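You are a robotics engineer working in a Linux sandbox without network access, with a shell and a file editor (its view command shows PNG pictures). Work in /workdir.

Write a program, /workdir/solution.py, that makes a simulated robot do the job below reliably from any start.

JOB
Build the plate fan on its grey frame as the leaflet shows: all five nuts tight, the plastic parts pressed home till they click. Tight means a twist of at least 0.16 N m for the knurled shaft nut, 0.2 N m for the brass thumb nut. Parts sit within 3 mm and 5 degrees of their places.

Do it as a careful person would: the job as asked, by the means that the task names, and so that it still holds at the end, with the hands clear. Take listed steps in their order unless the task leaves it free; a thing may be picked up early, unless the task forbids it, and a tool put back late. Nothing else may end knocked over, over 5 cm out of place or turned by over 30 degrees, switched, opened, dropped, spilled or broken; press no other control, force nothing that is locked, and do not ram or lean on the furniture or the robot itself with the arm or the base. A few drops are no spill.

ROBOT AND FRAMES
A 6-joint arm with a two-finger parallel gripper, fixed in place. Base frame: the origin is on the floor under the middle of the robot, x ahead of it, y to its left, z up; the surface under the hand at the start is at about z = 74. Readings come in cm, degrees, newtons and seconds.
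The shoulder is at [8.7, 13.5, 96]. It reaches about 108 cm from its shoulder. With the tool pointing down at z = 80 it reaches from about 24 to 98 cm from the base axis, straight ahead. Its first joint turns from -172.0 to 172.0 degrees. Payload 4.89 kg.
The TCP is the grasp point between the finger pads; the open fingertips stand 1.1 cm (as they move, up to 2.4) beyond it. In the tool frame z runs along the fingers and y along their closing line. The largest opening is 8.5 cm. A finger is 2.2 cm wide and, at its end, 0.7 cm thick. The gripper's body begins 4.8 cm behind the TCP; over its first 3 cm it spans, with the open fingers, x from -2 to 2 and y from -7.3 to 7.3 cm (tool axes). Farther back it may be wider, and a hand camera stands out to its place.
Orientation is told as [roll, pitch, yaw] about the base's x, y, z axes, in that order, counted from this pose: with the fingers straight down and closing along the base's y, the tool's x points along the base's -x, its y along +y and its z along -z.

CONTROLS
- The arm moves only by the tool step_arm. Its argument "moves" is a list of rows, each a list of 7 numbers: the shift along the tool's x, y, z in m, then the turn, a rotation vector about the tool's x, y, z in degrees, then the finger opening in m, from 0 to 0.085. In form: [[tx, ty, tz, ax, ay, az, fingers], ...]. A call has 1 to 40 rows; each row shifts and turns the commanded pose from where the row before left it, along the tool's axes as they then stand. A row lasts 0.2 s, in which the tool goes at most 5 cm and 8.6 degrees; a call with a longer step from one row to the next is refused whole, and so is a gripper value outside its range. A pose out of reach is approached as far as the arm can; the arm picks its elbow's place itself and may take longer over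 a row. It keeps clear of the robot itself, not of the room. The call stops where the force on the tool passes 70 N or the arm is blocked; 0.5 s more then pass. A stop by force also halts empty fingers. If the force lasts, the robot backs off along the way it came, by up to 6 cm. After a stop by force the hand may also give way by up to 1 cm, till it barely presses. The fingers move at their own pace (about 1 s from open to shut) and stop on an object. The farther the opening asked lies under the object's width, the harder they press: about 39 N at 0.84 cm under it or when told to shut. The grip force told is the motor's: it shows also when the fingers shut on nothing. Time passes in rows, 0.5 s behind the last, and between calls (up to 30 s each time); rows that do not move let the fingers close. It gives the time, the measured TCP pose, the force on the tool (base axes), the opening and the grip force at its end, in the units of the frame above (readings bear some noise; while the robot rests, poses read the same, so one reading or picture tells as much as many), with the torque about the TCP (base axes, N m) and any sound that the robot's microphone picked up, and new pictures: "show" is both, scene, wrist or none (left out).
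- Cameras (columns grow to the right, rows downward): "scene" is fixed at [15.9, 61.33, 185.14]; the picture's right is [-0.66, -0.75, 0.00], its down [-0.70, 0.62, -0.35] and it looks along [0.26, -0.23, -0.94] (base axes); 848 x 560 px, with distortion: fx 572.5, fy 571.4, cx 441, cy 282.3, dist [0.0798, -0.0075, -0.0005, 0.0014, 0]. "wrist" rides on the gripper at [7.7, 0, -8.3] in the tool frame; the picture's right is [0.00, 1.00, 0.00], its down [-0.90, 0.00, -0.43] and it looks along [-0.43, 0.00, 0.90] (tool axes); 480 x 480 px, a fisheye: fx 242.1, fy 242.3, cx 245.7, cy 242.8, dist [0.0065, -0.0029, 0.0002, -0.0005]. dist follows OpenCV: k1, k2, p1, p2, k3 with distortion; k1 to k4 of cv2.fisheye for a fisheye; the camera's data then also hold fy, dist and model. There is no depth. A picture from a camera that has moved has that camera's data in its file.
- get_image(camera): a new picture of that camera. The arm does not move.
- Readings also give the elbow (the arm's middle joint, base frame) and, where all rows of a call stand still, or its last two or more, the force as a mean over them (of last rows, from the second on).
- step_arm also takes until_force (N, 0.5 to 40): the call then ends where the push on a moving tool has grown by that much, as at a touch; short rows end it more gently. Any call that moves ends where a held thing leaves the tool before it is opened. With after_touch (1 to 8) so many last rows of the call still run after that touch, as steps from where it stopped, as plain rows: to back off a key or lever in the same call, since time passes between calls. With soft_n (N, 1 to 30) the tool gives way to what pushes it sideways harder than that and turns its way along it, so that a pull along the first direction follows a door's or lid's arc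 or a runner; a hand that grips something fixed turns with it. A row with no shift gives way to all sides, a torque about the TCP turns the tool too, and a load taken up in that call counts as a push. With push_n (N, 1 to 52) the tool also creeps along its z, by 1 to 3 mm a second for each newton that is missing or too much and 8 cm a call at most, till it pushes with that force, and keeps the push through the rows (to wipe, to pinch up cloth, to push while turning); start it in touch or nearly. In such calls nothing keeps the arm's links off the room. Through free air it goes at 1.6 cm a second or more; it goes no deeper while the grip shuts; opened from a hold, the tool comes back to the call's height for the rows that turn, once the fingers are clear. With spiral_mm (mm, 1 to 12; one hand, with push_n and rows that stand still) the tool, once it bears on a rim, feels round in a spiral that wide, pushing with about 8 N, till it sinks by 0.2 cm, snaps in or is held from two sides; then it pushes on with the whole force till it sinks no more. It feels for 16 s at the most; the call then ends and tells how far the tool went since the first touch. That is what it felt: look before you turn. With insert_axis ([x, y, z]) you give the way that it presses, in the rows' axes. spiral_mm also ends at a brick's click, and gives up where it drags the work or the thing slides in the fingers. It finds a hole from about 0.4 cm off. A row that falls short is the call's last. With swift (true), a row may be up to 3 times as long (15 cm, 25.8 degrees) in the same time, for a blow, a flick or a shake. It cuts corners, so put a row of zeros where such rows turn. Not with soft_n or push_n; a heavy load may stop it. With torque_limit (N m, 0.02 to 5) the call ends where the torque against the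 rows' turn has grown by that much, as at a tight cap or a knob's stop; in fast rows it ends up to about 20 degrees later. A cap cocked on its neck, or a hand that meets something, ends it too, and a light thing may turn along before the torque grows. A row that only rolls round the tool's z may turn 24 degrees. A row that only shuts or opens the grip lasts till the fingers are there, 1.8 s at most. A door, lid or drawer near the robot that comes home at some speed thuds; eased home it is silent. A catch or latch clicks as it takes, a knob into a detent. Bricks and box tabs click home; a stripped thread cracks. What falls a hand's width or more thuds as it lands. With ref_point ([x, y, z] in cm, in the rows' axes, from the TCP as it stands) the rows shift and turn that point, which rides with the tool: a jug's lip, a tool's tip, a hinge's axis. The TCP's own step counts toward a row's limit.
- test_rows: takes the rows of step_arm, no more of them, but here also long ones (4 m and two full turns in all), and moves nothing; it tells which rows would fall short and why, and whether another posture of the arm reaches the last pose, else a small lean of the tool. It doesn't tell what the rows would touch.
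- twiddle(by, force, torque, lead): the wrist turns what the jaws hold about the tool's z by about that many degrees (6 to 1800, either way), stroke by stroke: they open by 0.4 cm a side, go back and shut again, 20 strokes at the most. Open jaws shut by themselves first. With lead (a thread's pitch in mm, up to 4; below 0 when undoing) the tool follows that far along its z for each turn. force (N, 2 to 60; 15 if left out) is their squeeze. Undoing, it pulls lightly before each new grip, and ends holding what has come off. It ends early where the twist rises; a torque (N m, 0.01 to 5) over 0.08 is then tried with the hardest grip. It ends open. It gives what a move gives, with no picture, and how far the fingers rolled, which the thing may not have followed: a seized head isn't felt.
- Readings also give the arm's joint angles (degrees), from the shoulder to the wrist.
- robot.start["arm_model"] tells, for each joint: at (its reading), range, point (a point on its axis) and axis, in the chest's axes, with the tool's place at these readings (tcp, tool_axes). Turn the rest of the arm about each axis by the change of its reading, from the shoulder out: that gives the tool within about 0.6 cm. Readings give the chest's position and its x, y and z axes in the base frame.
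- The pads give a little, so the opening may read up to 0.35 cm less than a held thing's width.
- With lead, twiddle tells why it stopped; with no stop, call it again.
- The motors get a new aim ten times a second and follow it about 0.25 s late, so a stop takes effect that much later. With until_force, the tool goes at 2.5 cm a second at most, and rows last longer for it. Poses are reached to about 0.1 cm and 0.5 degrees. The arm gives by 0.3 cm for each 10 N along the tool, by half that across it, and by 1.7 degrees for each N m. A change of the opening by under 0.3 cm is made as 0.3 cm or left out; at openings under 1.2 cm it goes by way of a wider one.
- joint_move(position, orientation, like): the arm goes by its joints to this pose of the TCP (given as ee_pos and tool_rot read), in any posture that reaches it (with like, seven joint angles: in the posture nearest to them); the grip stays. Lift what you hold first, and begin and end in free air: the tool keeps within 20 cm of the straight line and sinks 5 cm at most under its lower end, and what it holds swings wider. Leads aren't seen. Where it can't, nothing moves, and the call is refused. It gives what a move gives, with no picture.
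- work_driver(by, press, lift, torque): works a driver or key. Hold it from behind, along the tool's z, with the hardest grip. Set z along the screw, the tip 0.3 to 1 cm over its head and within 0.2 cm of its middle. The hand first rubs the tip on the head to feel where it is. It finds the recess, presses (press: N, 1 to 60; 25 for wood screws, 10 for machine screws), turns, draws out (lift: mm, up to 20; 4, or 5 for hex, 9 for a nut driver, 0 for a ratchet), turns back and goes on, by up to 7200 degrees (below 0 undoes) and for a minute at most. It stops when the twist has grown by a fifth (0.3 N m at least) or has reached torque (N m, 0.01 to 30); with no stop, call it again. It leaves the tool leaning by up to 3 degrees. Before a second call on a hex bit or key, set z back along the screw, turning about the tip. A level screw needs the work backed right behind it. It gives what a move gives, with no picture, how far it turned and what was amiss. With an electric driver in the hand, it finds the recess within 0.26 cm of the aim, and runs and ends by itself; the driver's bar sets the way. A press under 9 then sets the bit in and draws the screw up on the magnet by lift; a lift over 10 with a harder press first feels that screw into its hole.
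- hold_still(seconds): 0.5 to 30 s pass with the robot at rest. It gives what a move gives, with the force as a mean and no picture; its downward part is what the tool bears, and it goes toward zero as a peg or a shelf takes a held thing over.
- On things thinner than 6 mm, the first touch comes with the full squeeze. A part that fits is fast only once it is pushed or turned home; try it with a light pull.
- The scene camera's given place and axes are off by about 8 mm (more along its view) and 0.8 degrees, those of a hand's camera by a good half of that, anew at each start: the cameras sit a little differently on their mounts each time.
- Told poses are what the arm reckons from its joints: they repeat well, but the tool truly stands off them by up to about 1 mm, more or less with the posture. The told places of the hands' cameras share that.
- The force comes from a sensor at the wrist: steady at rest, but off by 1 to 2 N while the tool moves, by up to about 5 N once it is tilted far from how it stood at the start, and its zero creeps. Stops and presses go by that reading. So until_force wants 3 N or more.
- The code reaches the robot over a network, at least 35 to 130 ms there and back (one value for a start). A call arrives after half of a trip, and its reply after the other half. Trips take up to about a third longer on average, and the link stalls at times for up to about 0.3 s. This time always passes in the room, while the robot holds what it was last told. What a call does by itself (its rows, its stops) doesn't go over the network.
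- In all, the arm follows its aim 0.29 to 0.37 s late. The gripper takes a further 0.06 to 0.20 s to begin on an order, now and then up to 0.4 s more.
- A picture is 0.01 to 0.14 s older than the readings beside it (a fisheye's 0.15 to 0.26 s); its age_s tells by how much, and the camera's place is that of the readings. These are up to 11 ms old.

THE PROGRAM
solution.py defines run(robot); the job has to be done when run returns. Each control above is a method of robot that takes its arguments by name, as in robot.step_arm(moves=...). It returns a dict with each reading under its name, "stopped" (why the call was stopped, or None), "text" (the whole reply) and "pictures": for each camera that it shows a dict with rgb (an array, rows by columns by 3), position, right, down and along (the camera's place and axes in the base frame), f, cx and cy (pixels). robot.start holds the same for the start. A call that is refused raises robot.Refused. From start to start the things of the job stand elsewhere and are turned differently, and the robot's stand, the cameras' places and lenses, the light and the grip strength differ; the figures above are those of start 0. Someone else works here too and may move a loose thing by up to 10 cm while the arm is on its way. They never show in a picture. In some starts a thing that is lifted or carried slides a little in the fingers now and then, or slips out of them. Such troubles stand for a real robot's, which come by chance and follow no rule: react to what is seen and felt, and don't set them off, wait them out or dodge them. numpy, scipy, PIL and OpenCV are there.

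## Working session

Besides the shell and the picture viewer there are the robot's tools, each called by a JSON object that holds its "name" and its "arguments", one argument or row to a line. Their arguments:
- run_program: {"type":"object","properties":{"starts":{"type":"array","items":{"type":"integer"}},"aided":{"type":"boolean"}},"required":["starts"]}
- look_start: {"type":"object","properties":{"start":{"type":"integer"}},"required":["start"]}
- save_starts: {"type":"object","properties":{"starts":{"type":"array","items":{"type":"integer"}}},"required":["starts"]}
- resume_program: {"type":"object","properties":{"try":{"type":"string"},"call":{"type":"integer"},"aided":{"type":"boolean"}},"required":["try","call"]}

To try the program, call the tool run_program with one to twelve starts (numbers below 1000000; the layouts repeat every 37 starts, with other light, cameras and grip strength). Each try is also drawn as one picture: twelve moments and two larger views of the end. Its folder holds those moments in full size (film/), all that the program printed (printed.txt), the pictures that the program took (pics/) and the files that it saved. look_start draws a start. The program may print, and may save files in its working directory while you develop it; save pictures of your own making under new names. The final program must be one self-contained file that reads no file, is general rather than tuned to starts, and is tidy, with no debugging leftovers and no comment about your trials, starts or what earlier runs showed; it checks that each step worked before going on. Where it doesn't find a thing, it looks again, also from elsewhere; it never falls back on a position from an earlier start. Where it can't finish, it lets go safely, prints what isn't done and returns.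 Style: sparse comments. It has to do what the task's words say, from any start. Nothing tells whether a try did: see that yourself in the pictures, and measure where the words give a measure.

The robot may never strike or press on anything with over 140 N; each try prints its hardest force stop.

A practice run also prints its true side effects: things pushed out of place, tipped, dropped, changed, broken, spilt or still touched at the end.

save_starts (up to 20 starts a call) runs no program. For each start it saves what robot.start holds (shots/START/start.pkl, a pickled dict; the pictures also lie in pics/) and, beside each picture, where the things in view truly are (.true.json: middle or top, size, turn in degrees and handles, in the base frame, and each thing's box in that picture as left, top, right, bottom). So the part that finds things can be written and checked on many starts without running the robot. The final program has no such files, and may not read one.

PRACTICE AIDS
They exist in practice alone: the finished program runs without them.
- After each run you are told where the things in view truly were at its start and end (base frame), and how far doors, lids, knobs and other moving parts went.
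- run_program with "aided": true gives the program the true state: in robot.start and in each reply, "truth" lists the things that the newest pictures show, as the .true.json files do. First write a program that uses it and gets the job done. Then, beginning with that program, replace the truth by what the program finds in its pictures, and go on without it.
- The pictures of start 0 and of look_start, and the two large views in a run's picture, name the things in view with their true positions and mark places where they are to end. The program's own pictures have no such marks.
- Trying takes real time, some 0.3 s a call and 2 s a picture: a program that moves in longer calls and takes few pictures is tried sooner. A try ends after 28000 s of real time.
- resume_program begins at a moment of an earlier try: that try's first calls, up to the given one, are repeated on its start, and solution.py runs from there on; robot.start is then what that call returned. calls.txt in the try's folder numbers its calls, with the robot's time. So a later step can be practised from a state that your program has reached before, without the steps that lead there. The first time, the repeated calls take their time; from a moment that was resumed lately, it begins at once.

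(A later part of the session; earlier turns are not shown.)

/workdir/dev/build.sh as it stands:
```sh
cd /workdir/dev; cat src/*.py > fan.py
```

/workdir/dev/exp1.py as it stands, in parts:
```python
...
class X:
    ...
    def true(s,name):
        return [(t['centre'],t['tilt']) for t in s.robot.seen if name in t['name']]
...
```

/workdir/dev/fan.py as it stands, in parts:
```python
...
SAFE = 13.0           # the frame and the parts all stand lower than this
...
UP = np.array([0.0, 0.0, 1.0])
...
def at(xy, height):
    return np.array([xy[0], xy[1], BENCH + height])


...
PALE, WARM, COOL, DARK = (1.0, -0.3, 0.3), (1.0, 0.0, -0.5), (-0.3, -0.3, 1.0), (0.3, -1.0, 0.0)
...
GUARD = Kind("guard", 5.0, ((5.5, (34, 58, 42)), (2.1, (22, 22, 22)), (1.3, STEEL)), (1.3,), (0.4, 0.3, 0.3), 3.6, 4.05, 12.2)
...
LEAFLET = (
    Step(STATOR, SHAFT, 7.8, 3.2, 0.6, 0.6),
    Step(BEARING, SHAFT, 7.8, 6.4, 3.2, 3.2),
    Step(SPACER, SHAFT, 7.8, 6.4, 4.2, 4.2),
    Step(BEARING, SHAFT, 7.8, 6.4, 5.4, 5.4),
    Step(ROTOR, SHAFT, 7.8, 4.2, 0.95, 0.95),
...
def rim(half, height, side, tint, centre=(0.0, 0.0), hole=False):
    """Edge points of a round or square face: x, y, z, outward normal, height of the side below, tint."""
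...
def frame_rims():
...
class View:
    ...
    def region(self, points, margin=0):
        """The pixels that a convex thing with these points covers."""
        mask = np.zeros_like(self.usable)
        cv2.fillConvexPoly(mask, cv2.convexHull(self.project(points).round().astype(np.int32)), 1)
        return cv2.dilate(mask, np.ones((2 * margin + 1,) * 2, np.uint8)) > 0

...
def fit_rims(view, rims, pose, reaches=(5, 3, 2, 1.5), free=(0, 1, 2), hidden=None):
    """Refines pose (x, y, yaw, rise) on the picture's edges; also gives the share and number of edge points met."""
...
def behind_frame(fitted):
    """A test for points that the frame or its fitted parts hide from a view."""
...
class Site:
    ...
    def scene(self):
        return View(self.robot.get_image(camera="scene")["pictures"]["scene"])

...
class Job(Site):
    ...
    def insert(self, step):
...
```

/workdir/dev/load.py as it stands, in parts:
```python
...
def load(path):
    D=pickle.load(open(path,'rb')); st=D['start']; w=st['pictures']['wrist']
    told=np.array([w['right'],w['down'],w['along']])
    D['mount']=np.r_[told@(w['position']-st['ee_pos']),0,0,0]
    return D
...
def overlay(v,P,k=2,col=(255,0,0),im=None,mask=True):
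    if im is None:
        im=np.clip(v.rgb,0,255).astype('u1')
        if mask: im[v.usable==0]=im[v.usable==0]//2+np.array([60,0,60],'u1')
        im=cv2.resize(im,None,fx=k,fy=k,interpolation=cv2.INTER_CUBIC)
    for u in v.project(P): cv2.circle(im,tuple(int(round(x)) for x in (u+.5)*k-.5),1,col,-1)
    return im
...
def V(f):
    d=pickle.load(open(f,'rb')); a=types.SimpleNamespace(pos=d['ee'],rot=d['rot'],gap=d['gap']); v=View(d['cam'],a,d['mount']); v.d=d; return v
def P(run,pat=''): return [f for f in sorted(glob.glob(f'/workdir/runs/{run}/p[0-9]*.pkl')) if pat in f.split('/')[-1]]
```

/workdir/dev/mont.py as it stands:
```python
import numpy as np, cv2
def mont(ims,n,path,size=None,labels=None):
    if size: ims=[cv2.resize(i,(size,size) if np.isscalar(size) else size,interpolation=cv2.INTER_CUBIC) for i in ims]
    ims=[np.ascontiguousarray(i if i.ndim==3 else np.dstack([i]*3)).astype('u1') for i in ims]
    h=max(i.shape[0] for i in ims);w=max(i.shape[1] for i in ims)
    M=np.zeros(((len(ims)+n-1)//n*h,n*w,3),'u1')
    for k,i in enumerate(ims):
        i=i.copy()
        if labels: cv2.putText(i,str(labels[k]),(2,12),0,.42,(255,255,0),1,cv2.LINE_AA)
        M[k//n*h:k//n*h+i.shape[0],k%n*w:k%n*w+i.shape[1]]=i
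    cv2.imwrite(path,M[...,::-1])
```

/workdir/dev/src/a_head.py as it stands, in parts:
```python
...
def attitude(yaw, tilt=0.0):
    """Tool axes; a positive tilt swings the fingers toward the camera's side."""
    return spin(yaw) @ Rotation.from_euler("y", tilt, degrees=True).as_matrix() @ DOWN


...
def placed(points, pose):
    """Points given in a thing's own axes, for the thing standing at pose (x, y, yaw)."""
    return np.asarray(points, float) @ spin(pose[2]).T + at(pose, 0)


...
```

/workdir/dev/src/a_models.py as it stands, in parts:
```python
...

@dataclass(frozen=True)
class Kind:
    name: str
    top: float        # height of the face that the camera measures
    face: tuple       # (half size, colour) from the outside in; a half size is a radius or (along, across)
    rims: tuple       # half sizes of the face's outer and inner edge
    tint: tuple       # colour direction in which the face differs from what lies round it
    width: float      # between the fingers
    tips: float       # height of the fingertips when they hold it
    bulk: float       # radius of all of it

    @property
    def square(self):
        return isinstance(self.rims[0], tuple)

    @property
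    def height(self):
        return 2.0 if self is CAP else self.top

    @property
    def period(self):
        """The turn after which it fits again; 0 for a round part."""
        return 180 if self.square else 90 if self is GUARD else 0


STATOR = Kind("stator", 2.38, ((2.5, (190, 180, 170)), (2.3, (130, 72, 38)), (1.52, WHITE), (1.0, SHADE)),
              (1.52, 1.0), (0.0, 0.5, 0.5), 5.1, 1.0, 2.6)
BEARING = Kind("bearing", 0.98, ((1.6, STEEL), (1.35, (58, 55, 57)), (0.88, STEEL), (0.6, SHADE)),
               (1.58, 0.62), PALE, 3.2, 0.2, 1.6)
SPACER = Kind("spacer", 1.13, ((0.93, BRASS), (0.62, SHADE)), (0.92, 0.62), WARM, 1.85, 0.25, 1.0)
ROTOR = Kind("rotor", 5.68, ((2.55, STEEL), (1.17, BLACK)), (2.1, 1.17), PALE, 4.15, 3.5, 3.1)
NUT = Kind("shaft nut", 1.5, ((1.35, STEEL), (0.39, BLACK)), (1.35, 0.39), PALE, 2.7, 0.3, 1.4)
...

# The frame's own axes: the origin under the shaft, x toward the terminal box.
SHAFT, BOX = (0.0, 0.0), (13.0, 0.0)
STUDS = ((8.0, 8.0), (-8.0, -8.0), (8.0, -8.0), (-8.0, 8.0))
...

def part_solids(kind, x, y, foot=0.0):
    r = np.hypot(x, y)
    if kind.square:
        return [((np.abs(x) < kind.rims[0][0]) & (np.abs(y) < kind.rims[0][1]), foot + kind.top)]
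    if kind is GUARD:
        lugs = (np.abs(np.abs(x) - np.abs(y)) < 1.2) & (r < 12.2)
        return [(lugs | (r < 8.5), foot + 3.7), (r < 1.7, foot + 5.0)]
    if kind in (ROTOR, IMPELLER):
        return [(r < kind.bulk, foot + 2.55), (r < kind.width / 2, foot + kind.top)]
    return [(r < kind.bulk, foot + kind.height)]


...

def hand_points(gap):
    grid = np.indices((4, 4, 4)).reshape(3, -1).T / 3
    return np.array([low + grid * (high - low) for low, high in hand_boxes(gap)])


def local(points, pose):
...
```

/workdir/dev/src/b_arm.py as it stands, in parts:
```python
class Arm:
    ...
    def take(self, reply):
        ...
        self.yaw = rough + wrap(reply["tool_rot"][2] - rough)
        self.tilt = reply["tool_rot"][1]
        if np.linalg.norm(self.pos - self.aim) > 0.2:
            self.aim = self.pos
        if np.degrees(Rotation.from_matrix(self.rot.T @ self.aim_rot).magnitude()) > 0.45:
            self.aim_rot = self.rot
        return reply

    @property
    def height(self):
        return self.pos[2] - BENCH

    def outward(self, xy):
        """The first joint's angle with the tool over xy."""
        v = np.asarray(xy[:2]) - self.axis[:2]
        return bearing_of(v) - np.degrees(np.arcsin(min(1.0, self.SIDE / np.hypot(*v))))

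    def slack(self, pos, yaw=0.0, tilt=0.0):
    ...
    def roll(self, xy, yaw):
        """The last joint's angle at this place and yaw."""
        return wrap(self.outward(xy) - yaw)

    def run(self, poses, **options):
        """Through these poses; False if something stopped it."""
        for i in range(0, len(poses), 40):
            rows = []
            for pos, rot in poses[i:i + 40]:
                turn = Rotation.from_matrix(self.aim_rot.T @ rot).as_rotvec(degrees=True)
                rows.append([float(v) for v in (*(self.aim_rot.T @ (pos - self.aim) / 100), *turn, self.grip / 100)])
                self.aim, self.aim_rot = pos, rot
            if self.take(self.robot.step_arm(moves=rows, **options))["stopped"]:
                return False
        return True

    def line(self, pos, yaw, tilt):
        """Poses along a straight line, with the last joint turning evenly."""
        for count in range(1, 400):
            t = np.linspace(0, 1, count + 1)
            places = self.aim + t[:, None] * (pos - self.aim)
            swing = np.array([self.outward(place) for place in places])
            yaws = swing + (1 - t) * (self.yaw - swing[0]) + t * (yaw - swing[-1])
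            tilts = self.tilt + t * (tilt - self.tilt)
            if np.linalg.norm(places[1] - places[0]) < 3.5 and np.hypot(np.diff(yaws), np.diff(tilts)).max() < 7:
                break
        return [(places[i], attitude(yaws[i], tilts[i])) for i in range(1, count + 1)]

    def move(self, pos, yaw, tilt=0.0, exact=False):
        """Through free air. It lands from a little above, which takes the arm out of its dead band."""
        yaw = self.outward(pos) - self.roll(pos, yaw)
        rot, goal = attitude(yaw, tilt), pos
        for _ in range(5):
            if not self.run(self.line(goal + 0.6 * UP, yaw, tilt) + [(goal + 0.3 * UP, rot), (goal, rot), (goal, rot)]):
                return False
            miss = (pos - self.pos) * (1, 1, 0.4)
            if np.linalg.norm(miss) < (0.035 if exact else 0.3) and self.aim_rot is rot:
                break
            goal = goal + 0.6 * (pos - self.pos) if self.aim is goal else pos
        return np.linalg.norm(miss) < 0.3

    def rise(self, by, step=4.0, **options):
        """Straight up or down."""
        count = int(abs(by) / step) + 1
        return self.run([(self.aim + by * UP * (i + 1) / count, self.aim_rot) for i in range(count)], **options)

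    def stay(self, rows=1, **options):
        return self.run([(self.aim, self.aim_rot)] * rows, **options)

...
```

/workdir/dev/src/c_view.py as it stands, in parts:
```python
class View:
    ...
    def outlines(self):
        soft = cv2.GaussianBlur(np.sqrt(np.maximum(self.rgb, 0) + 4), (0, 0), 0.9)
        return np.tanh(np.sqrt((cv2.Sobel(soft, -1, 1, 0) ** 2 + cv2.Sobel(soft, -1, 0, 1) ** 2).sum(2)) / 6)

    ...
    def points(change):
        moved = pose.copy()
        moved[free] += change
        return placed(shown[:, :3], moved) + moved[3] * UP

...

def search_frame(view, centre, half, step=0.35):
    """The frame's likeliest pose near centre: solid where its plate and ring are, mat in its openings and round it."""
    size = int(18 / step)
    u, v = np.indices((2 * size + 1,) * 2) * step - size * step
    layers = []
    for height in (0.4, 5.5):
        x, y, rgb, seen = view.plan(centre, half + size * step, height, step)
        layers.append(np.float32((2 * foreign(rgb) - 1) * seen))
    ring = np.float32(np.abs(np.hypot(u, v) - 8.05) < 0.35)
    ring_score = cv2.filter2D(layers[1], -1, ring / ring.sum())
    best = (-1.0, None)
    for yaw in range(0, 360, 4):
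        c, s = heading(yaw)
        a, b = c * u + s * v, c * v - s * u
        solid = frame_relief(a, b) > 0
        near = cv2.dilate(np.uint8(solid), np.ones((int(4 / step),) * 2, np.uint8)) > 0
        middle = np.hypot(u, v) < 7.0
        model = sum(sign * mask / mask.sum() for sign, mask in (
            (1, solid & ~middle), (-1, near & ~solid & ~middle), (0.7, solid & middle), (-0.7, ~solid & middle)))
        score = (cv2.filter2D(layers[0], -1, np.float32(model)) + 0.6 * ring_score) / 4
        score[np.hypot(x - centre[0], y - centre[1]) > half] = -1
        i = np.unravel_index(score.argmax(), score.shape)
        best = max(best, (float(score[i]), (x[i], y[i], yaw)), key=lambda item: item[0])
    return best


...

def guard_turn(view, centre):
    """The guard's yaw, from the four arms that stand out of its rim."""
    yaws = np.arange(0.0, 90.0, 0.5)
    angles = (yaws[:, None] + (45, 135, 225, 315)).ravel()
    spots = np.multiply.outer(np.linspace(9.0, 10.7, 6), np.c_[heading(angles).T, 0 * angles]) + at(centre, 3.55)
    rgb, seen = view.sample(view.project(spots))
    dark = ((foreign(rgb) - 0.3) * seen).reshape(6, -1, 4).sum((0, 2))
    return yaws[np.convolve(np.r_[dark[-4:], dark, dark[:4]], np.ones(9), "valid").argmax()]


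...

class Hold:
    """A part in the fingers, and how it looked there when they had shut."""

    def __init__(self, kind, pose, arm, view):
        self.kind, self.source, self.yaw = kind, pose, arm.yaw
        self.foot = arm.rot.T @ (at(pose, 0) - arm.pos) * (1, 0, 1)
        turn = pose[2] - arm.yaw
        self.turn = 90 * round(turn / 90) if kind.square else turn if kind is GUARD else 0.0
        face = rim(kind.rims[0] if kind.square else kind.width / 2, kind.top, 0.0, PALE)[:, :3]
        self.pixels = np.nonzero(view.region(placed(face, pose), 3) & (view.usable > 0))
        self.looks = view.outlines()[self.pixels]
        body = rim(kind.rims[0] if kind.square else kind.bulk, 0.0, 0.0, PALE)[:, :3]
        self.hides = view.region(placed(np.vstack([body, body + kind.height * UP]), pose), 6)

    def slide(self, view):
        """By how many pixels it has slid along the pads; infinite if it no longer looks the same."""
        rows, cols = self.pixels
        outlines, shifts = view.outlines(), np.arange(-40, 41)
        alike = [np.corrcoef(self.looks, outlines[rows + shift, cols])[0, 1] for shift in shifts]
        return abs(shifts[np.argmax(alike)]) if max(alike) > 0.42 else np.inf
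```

View /workdir/dev/a.png

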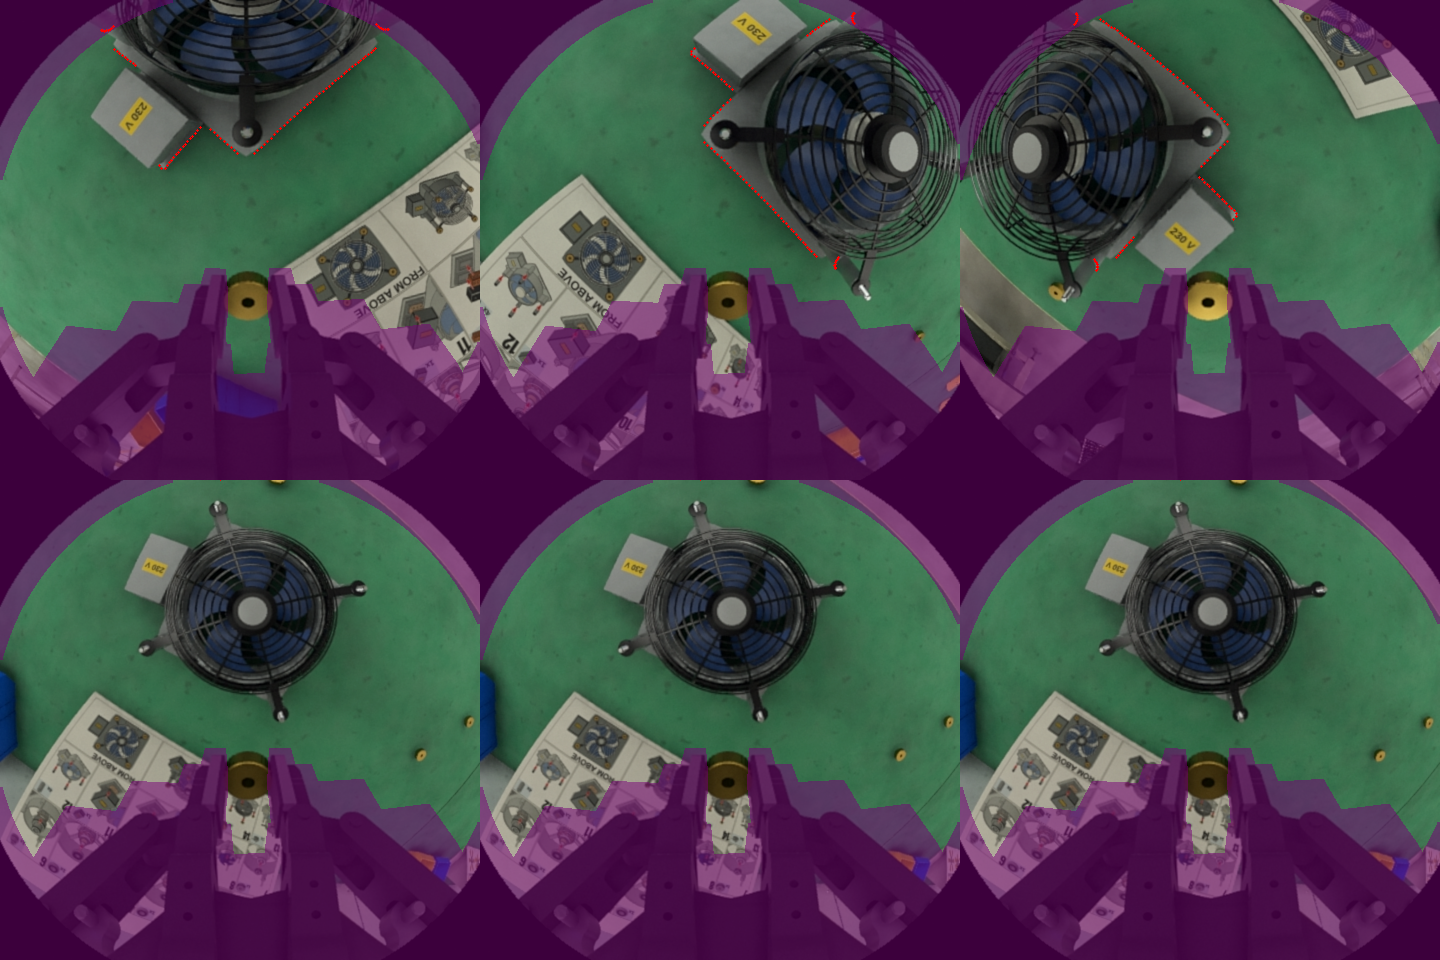

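```bash
cd /workdir; ls shots/9 shots/9/pics; python3 - <<'E'
import json,glob,numpy as np,cv2,sys
sys.path.insert(0,'dev')
from mont import mont
ims=[]
for s in range(12):
    f=glob.glob(f'shots/{s}/pics/*scene.png')[0]; ims.append(cv2.imread(f)[...,::-1])
    t=json.load(open(f.replace('.png','.true.json')))
    t=t if isinstance(t,list) else t.get('things',t)
    if s==9: print(str(t)[:700])
im=np.vstack([np.hstack([cv2.resize(i,(530,350),interpolation=cv2.INTER_AREA) for i in ims[k:k+3]]) for k in range(0,12,3)])
cv2.imwrite('dev/a.png',im[...,::-1])
E
```

```text
shots/9:
pics
start.pkl

shots/9/pics:
000_scene.json
000_scene.png
000_scene.true.json
000_wrist.json
000_wrist.png
000_wrist.true.json
[{'name': 'plate fan frame', 'centre': [71.3, 53.0, 79.5], 'size': [26.2, 20.0, 11.0], 'yaw': -91.0, 'tilt': 0, 'foot_top_z': [74.0, 85.0], 'box': [284, 187, 452, 326]}, {'name': 'small stator', 'centre': [48.1, 28.4, 75.2], 'size': [5.2, 5.2, 2.4], 'yaw': 127.0, 'tilt': 0, 'foot_top_z': [74.0, 76.4], 'box': [522, 362, 557, 397]}, {'name': 'sealed bearing', 'centre': [55.3, 51.8, 74.5], 'size': [3.2, 3.2, 1.0], 'yaw': -12.0, 'tilt': 0, 'foot_top_z': [74.0, 75.0], 'box': [378, 343, 398, 363]}, {'name': 'sealed bearing', 'centre': [43.7, 78.2, 74.5], 'size': [3.2, 3.2, 1.0], 'yaw': -130.0, 'tilt': 0, 'foot_top_z': [74.0, 75.0], 'box': [215, 439, 237, 461]}, {'name': 'brass spacer', 'centre': [
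```

View /workdir/dev/a.png

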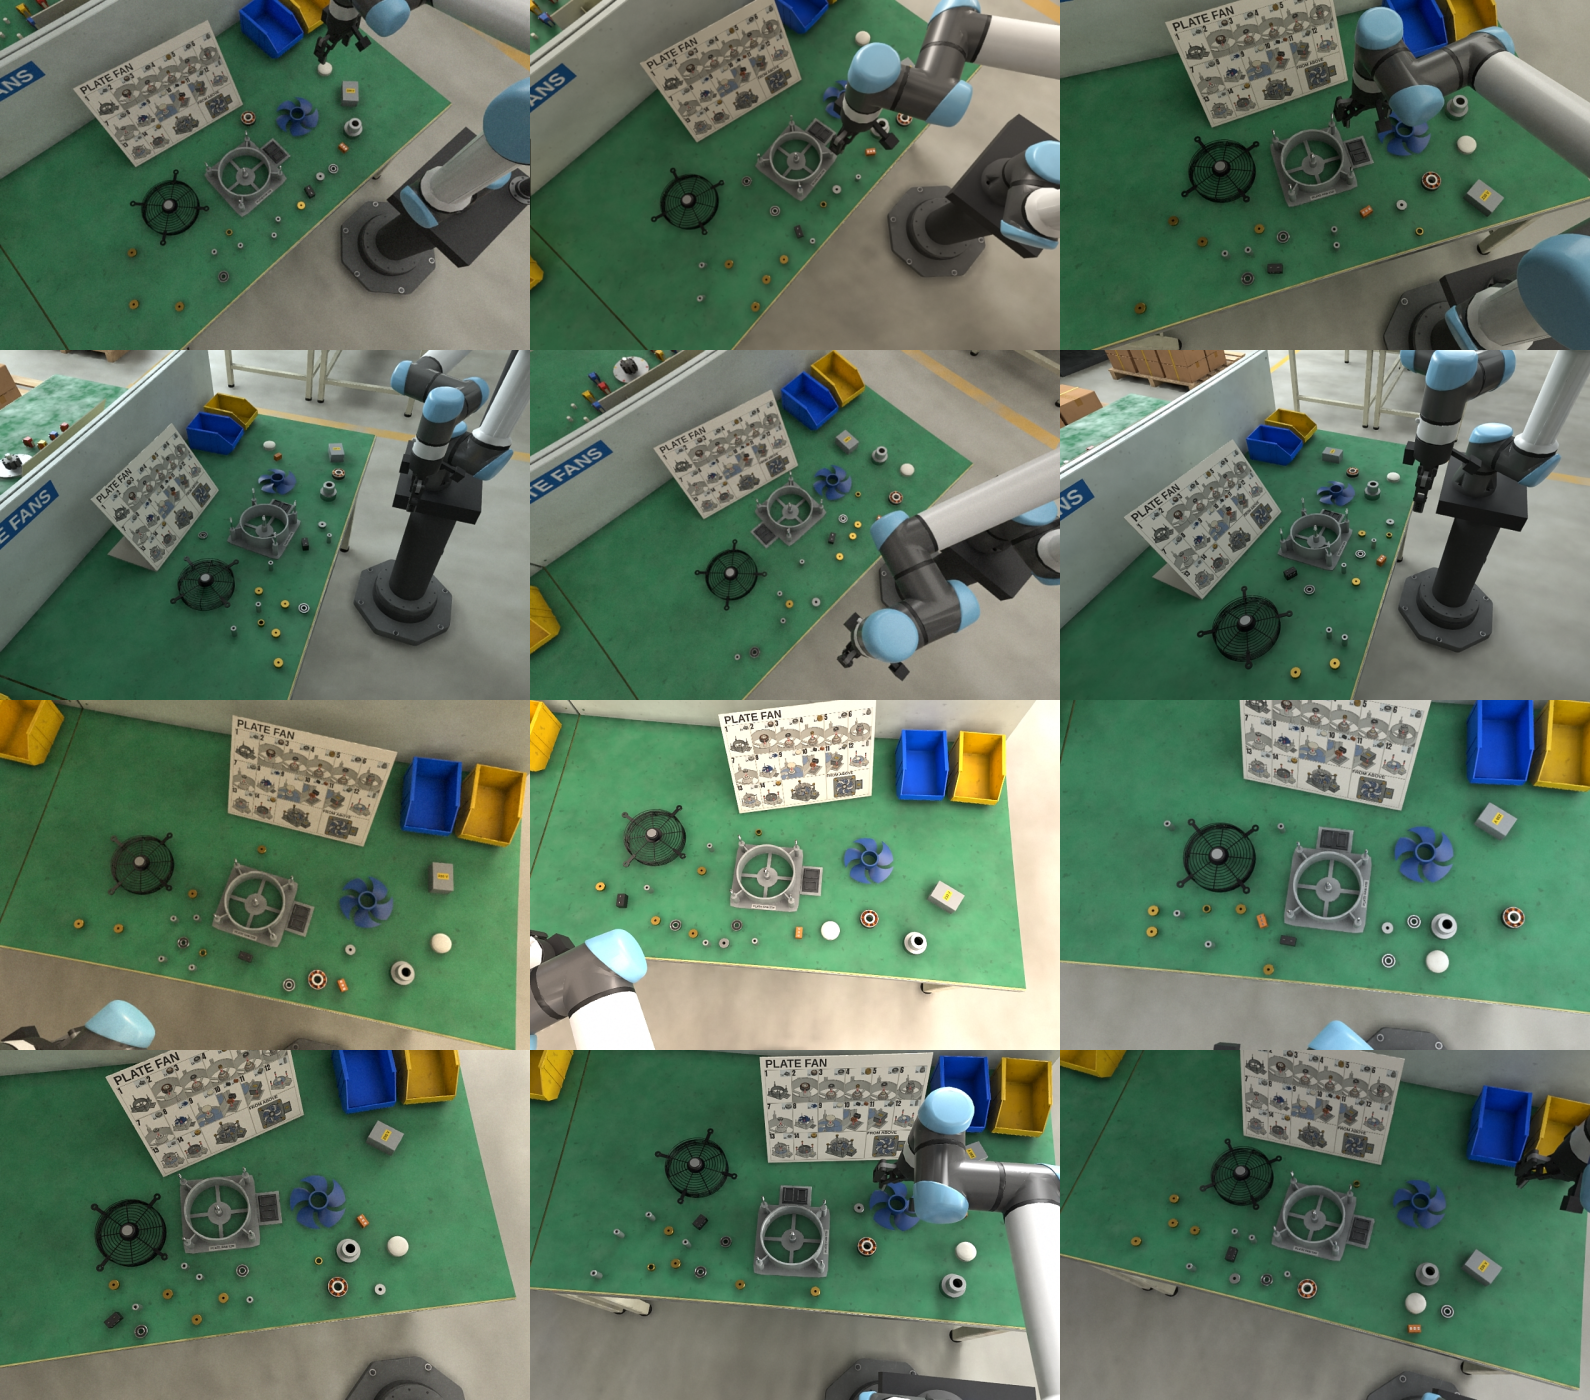

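```bash
cd /workdir/dev; cat > t2.py <<'E'
from load import *
ims=[]
for f in P('014_start0','insert'):
    v=V(f); n=v.d['n']; st=LEAFLET[n]; fr=v.d['frame']; k=st.kind
    if k is not GUARD:
        body=rim(k.rims[0] if k.square else k.bulk,0,0,PALE)[:,:3]+(*st.place,st.clear+.6)
        v.usable[v.region(placed(np.vstack([body,body+k.height*UP]),fr),6)]=0
    out=[]
    for d in ((0,0,0),(.15,.1,.5),(1.5,1,3),(5,-3,10)):
        p,s,m=fit_rims(v,frame_rims(),fr+d,(3,2,1.5),hidden=behind_frame(LEAFLET[:n])); out.append(f'{(p[:3]-fr).round(2)} {s:.2f} {m}')
    print(k.name,' | '.join(out))
    if n in(0,6,10,12,15):
        R=frame_rims(); Q=placed(R[:,:3],fr); h=behind_frame(LEAFLET[:n])(v,Q,fr); ims.append(overlay(v,Q[~h],k=1))
mont(ims,3,'a.png')
E
python3 t2.py
```

```text
stator [-0.01  0.03 -0.03] 0.91 317 | [-0.01  0.03 -0.03] 0.90 314 | [1.45 0.88 2.64] 0.07 24 | [ 4.95 -2.89 10.88] 0.03 7
bearing [-0.02 -0.02  0.01] 0.89 334 | [-0.02 -0.02  0.01] 0.90 333 | [1.47 0.88 2.39] 0.06 23 | [ 5.07 -3.03 10.19] 0.05 14
spacer [-0.02 -0.02  0.04] 0.90 327 | [-0.02 -0.02  0.04] 0.90 325 | [1.45 0.82 2.43] 0.08 29 | [ 5.12 -3.05  9.88] 0.06 17
bearing [-0.03  0.03  0.05] 0.89 336 | [-0.03  0.03  0.05] 0.89 334 | [1.49 0.91 2.52] 0.08 29 | [ 5.1  -3.02  9.52] 0.08 19
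rotor [0.03 0.   0.06] 0.92 346 | [0.03 0.   0.06] 0.92 346 | [1.51 0.88 2.37] 0.08 26 | [ 4.97 -3.01 10.51] 0.07 16
shaft nut [-0.01  0.01 -0.02] 0.91 332 | [-0.01  0.01 -0.01] 0.91 331 | [1.47 0.85 2.1 ] 0.07 24 | [ 5.04 -3.03  9.56] 0.05 13
impeller [-0.02 -0.01 -0.01] 0.89 127 | [-0.02 -0.01 -0.01] 0.89 126 | [1.5  0.99 2.6 ] 0.13 12 | [ 5. -3. 10.] 0.00 0
nose cap [-0.01  0.06  0.07] 0.88 254 | [-0.01  0.06  0.07] 0.88 252 | [1.47 0.82 2.72] 0.11 31 | [ 4.97 -2.93 10.45] 0.06 12
terminal block [-0.   -0.02  0.02] 0.83 48 | [0.15 0.1  0.5 ] 0.00 0 | [1.5 1.  3. ] 0.00 0 | [ 5.13 -2.62 10.14] 0.08 10
capacitor [-0.04  0.06  0.12] 0.69 42 | [-0.06  0.06  0.19] 0.69 43 | [  0.73 -10.17   6.8 ] 0.00 0 | [ 5. -3. 10.] 0.00 0
cover [-0.02  0.03  0.11] 0.69 105 | [-0.02  0.03  0.12] 0.72 107 | [1.63 1.94 3.53] 0.20 28 | [ 5.09 -2.62  9.9 ] 0.09 7
sleeve [-0.01  0.03 -0.02] 0.93 286 | [-0.01  0.03 -0.02] 0.93 287 | [1.57 1.11 2.05] 0.05 16 | [ 4.91 -3.01 10.82] 0.05 14
sleeve [ 0.   -0.03 -0.01] 0.71 113 | [ 0.   -0.03 -0.01] 0.71 113 | [1.66 0.88 1.7 ] 0.12 18 | [ 4.83 -2.63 14.03] 0.12 15
sleeve [-0.01 -0.    0.27] 0.82 125 | [-0.01 -0.    0.27] 0.82 126 | [1.31 0.76 0.25] 0.10 15 | [ 5. -3. 10.] 0.00 0
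sleeve [ 0.02 -0.01 -0.08] 0.89 283 | [ 0.02 -0.01 -0.08] 0.89 283 | [1.23 0.83 2.8 ] 0.09 31 | [ 5.07 -2.94  9.5 ] 0.06 19
guard [0.   0.03 0.09] 0.50 149 | [0.   0.03 0.08] 0.51 149 | [1.41 0.89 2.89] 0.19 51 | [ 4.87 -2.91 10.9 ] 0.12 34
```

View /workdir/dev/a.png

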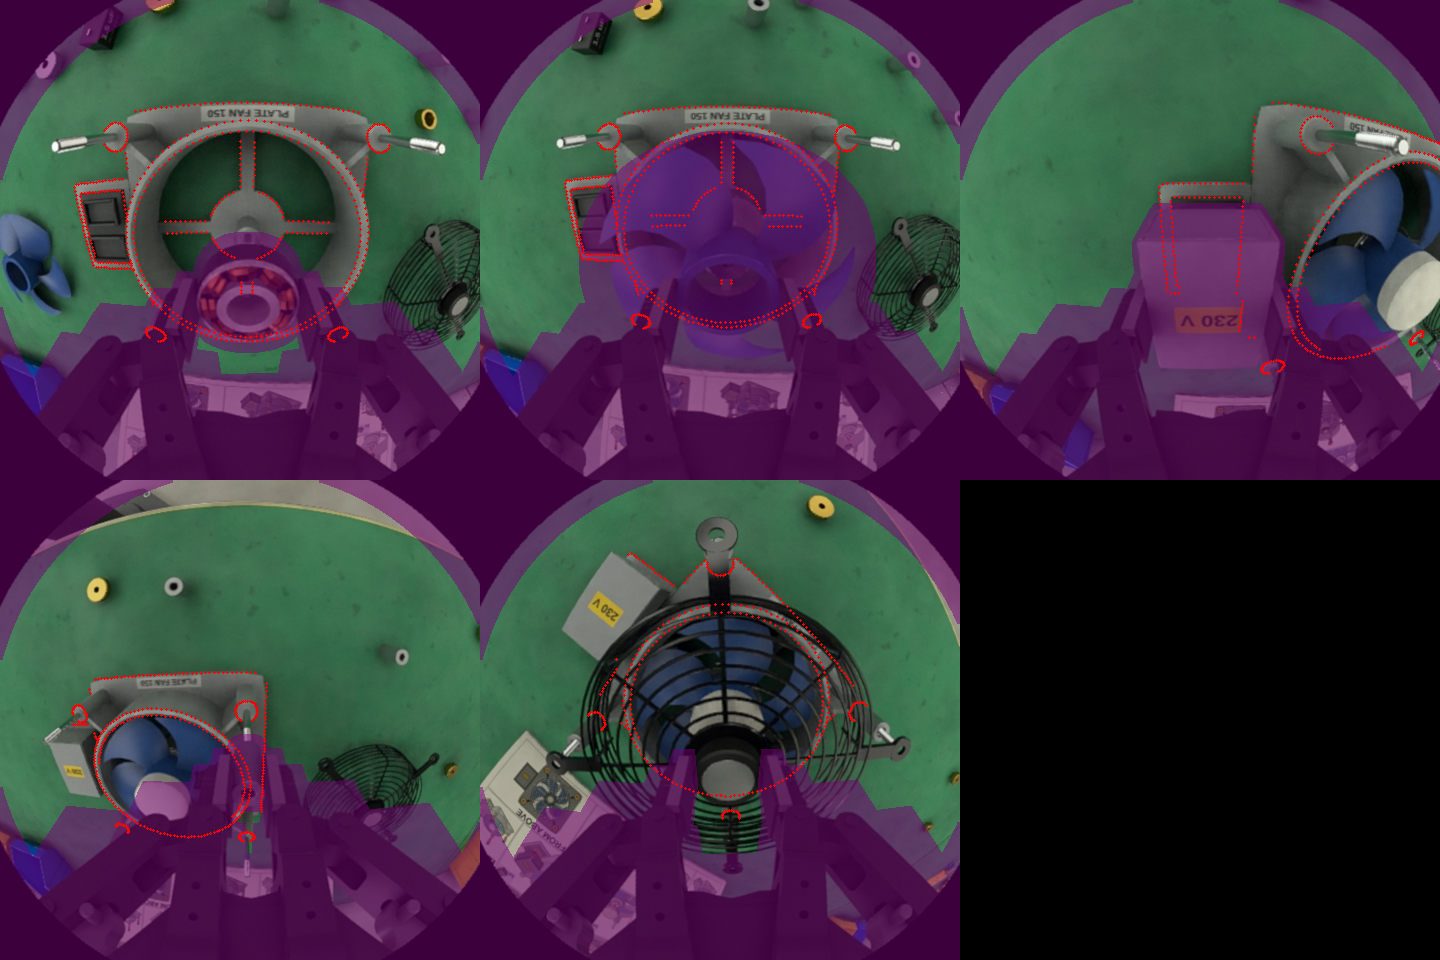

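```bash
cd /workdir/dev; cp -r src src_v1; python3 - <<'E'
import re
def sub(f,a,b):
    s=open(f).read(); assert s.count(a)==1,(f,a,s.count(a)); open(f,'w').write(s.replace(a,b))
def between(f,a,b,new):
    s=open(f).read(); i=s.index(a); j=s.index(b,i) if b else len(s); open(f,'w').write(s[:i]+new+s[j:])
f='src/b_arm.py'
between(f,'    def run(self','    def line','''    def rows(self, poses):
        rows = []
        for (last, last_rot), (pos, rot) in zip([(self.aim, self.aim_rot), *poses], poses):
            turn = Rotation.from_matrix(last_rot.T @ rot).as_rotvec(degrees=True)
            rows.append([float(v) for v in (*(last_rot.T @ (pos - last) / 100), *turn, self.grip / 100)])
        return rows

    def run(self, poses, **options):
        """Through these poses; False if something stopped it."""
        for i in range(0, len(poses), 40):
            reply = self.robot.step_arm(moves=self.rows(poses[i:i + 40]), **options)
            self.aim, self.aim_rot = poses[i:i + 40][-1]
            if self.take(reply)["stopped"]:
                return False
        return True

    def reaches(self, pos, yaw, tilt):
        """Whether the hand can come down to this pose from above."""
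        way = self.line(pos + SAFE * UP, yaw, tilt)[::-4][::-1] + [(pos, attitude(yaw, tilt))]
        return "would fall short" not in self.robot.test_rows(moves=self.rows(way))

''')
sub(f,'''        """Poses along a straight line, with the last joint turning evenly."""
''','''        """Poses along a straight line, with the last joint turning evenly."""
        yaw = self.outward(pos) - self.roll(pos, yaw)
''')
sub(f,'''        yaw = self.outward(pos) - self.roll(pos, yaw)
        rot, goal''','''        rot, goal''')
between(f,'    def rise','    def stay','''    def shift(self, by, step, **options):
        goal, count = self.aim + by, int(np.linalg.norm(by) / step) + 1
        way = [(place, self.aim_rot) for place in np.linspace(self.aim, goal, count + 1)[1:]]
        return self.run(way, **options) and np.linalg.norm(self.pos - goal) < 0.4

    def rise(self, by, step, **options):
        return self.shift(by * UP, step, **options)

''')
f='src/a_models.py'
sub(f,'''
# The frame's own axes''','''SPINDLE = Kind("shaft", 7.8, (), (0.6,), PALE, 1.2, 4.2, 0.6)

# The frame's own axes''')
sub(f,'''    @property
    def period''','''    def sides(self):
        """The hand's turns against the part at which it can be held, each with the width there."""
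        if self.square:
            return [(turn, 2 * self.rims[0][turn % 180 == 0]) for turn in (0, 90, 180, 270)]
        return [(turn, self.width) for turn in range(0, 360, 10)]

    @property
    def period''')
sub(f,'''def part_solids''','''def beyond_frame(points):
    """How far points in the frame's axes lie outside its plate."""
    x, y = points[..., 0], np.abs(points[..., 1])
    return np.minimum(np.maximum(np.abs(x), y) - 10, np.maximum(np.abs(x - 13.1) - 3.1, y - 4.5))


def part_solids''')
sub(f,'\n\n\n\ndef hand_points','\n\n\ndef hand_points')
f='src/c_view.py'
sub(f,'def search_frame(view, centre, half, step=0.35):','def search_frame(view, centre, half, step, openings=0.7):')
sub(f,'(0.7, solid & middle), (-0.7, ~solid & middle)','(openings, solid & middle), (-openings, ~solid & middle)')
sub(f,'0.6 * ring_score) / 4','0.6 * ring_score) / (2.6 + 2 * openings)')
sub(f,'\n\n\n\ndef guard_turn','\n\n\ndef guard_turn')
between(f,'class Hold','    def slide','''@dataclass
class Grasp:
    pos: np.ndarray
    yaw: float
    tilt: float
    width: float

    @property
    def pose(self):
        return self.pos, self.yaw, self.tilt

    @property
    def gap(self):
        return min(8.5, self.width + 1.6)


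class Hold:
    """A part in the fingers, and how it looked there when they had shut."""

    def __init__(self, kind, pose, grasp, arm, view):
        self.kind, self.source, self.grasp = kind, pose, grasp
        self.foot = arm.rot.T @ (at(pose, 0) - arm.pos) * (1, 0, 1)
        turn = pose[2] - arm.yaw
        self.turn = 90 * round(turn / 90) if kind.square else turn if kind is GUARD else 0.0
        face = rim(kind.rims[0] if kind.square else kind.width / 2, kind.top, 0.0, PALE)[:, :3]
        self.pixels = np.nonzero(view.region(placed(face, pose), 3) & (view.usable > 0))
        self.looks = view.outlines()[self.pixels]
        body = rim(kind.rims[0] if kind.square else 2.1 if kind is GUARD else kind.bulk, 0.0, 0.0, PALE)[:, :3]
        self.hides = view.region(placed(np.vstack([body, body + kind.height * UP]), pose), 6)

''')
E
sh build.sh; cat > t3.py <<'E'
from load import *
for f in P('014_start0','find_frame')[1:3]+P('014_start0','measure')[6:16:3]:
    v=V(f); print(f[-22:],v.d['n'],[ (round(s,2),np.round(np.array(p)-v.d['frame'],1).tolist()) for s,p in (search_frame(v,v.d['frame'],14,.3,o) for o in (0,.7))])
for f in sorted(glob.glob('/workdir/runs/014_start0/pics/*scene*'))[-4:]: print(f)
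E
python3 t3.py
```

```text
0/p0555_find_frame.pkl 16 [(0.64, [-0.3, -0.3, 1.7]), (0.43, [0.3, -0.3, -2.3])]
0/p0559_find_frame.pkl 16 [(0.64, [-0.3, -0.3, 1.7]), (0.43, [0.3, -0.3, -2.3])]
0239_measure_frame.pkl 6 [(0.67, [0.0, 0.0, 1.6]), (0.63, [0.0, 0.0, 1.6])]
0344_measure_frame.pkl 9 [(0.7, [0.0, 0.0, 1.7]), (0.5, [0.0, 0.0, 1.7])]
0443_measure_frame.pkl 12 [(0.7, [0.0, 0.0, 1.6]), (0.5, [0.0, 0.0, 1.6])]
0506_measure_frame.pkl 15 [(0.69, [0.0, 0.0, 1.7]), (0.49, [0.0, 0.0, 1.7])]
/workdir/runs/014_start0/pics/617_scene.json
/workdir/runs/014_start0/pics/617_scene.png
/workdir/runs/014_start0/pics/621_scene.json
/workdir/runs/014_start0/pics/621_scene.png
```

```bash
cd /workdir/dev; cat > t3.py <<'E'
from load import *
for f in P('014_start0','find_frame')[1:3]+P('014_start0','measure')[-3:]:
    v=V(f); fr=v.d['frame']; out=[]
    for d in ((0,0,0),(.3,-.3,2),(-.3,.3,-2),(1.5,1,3),(5,-3,10)):
        p,s,m=fit_rims(v,frame_rims(),fr+d,(7,4,2.5,1.5),hidden=behind_frame(LEAFLET[:15])); out.append(f'{(p[:3]-fr).round(2)} {s:.2f} {m}')
    print(f[-22:],' | '.join(out))
E
python3 t3.py
```

```text
0/p0555_find_frame.pkl [-0.05 -0.   -0.05] 0.40 180 | [-0.05 -0.    0.02] 0.41 191 | [-0.05  0.   -0.06] 0.40 177 | [1.32 1.36 4.64] 0.20 87 | [ 4.96 -2.78 12.46] 0.08 36
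0/p0559_find_frame.pkl [-0.02  0.01  0.02] 0.41 184 | [-0.02  0.01  0.06] 0.44 205 | [-0.01  0.01  0.01] 0.41 186 | [1.46 1.19 5.68] 0.19 83 | [ 4.95 -2.8  12.69] 0.08 34
0548_measure_frame.pkl [ 0.02  0.02 -0.  ] 0.59 97 | [ 0.01  0.02 -0.  ] 0.57 97 | [ 0.02  0.02 -0.  ] 0.56 97 | [1.23 0.91 8.01] 0.13 27 | [ 4.61 -2.87  8.62] 0.04 12
0550_measure_frame.pkl [ 0.03  0.01 -0.03] 0.46 125 | [ 0.03  0.01 -0.03] 0.44 124 | [ 0.03  0.01 -0.03] 0.45 125 | [1.3  1.16 5.67] 0.14 45 | [ 4.59 -2.71  8.67] 0.04 14
0552_measure_frame.pkl [0.01 0.01 0.1 ] 0.50 141 | [0.01 0.01 0.09] 0.48 141 | [0.01 0.01 0.1 ] 0.49 141 | [1.23 0.91 5.23] 0.14 38 | [ 4.36 -2.42 10.88] 0.06 21
```

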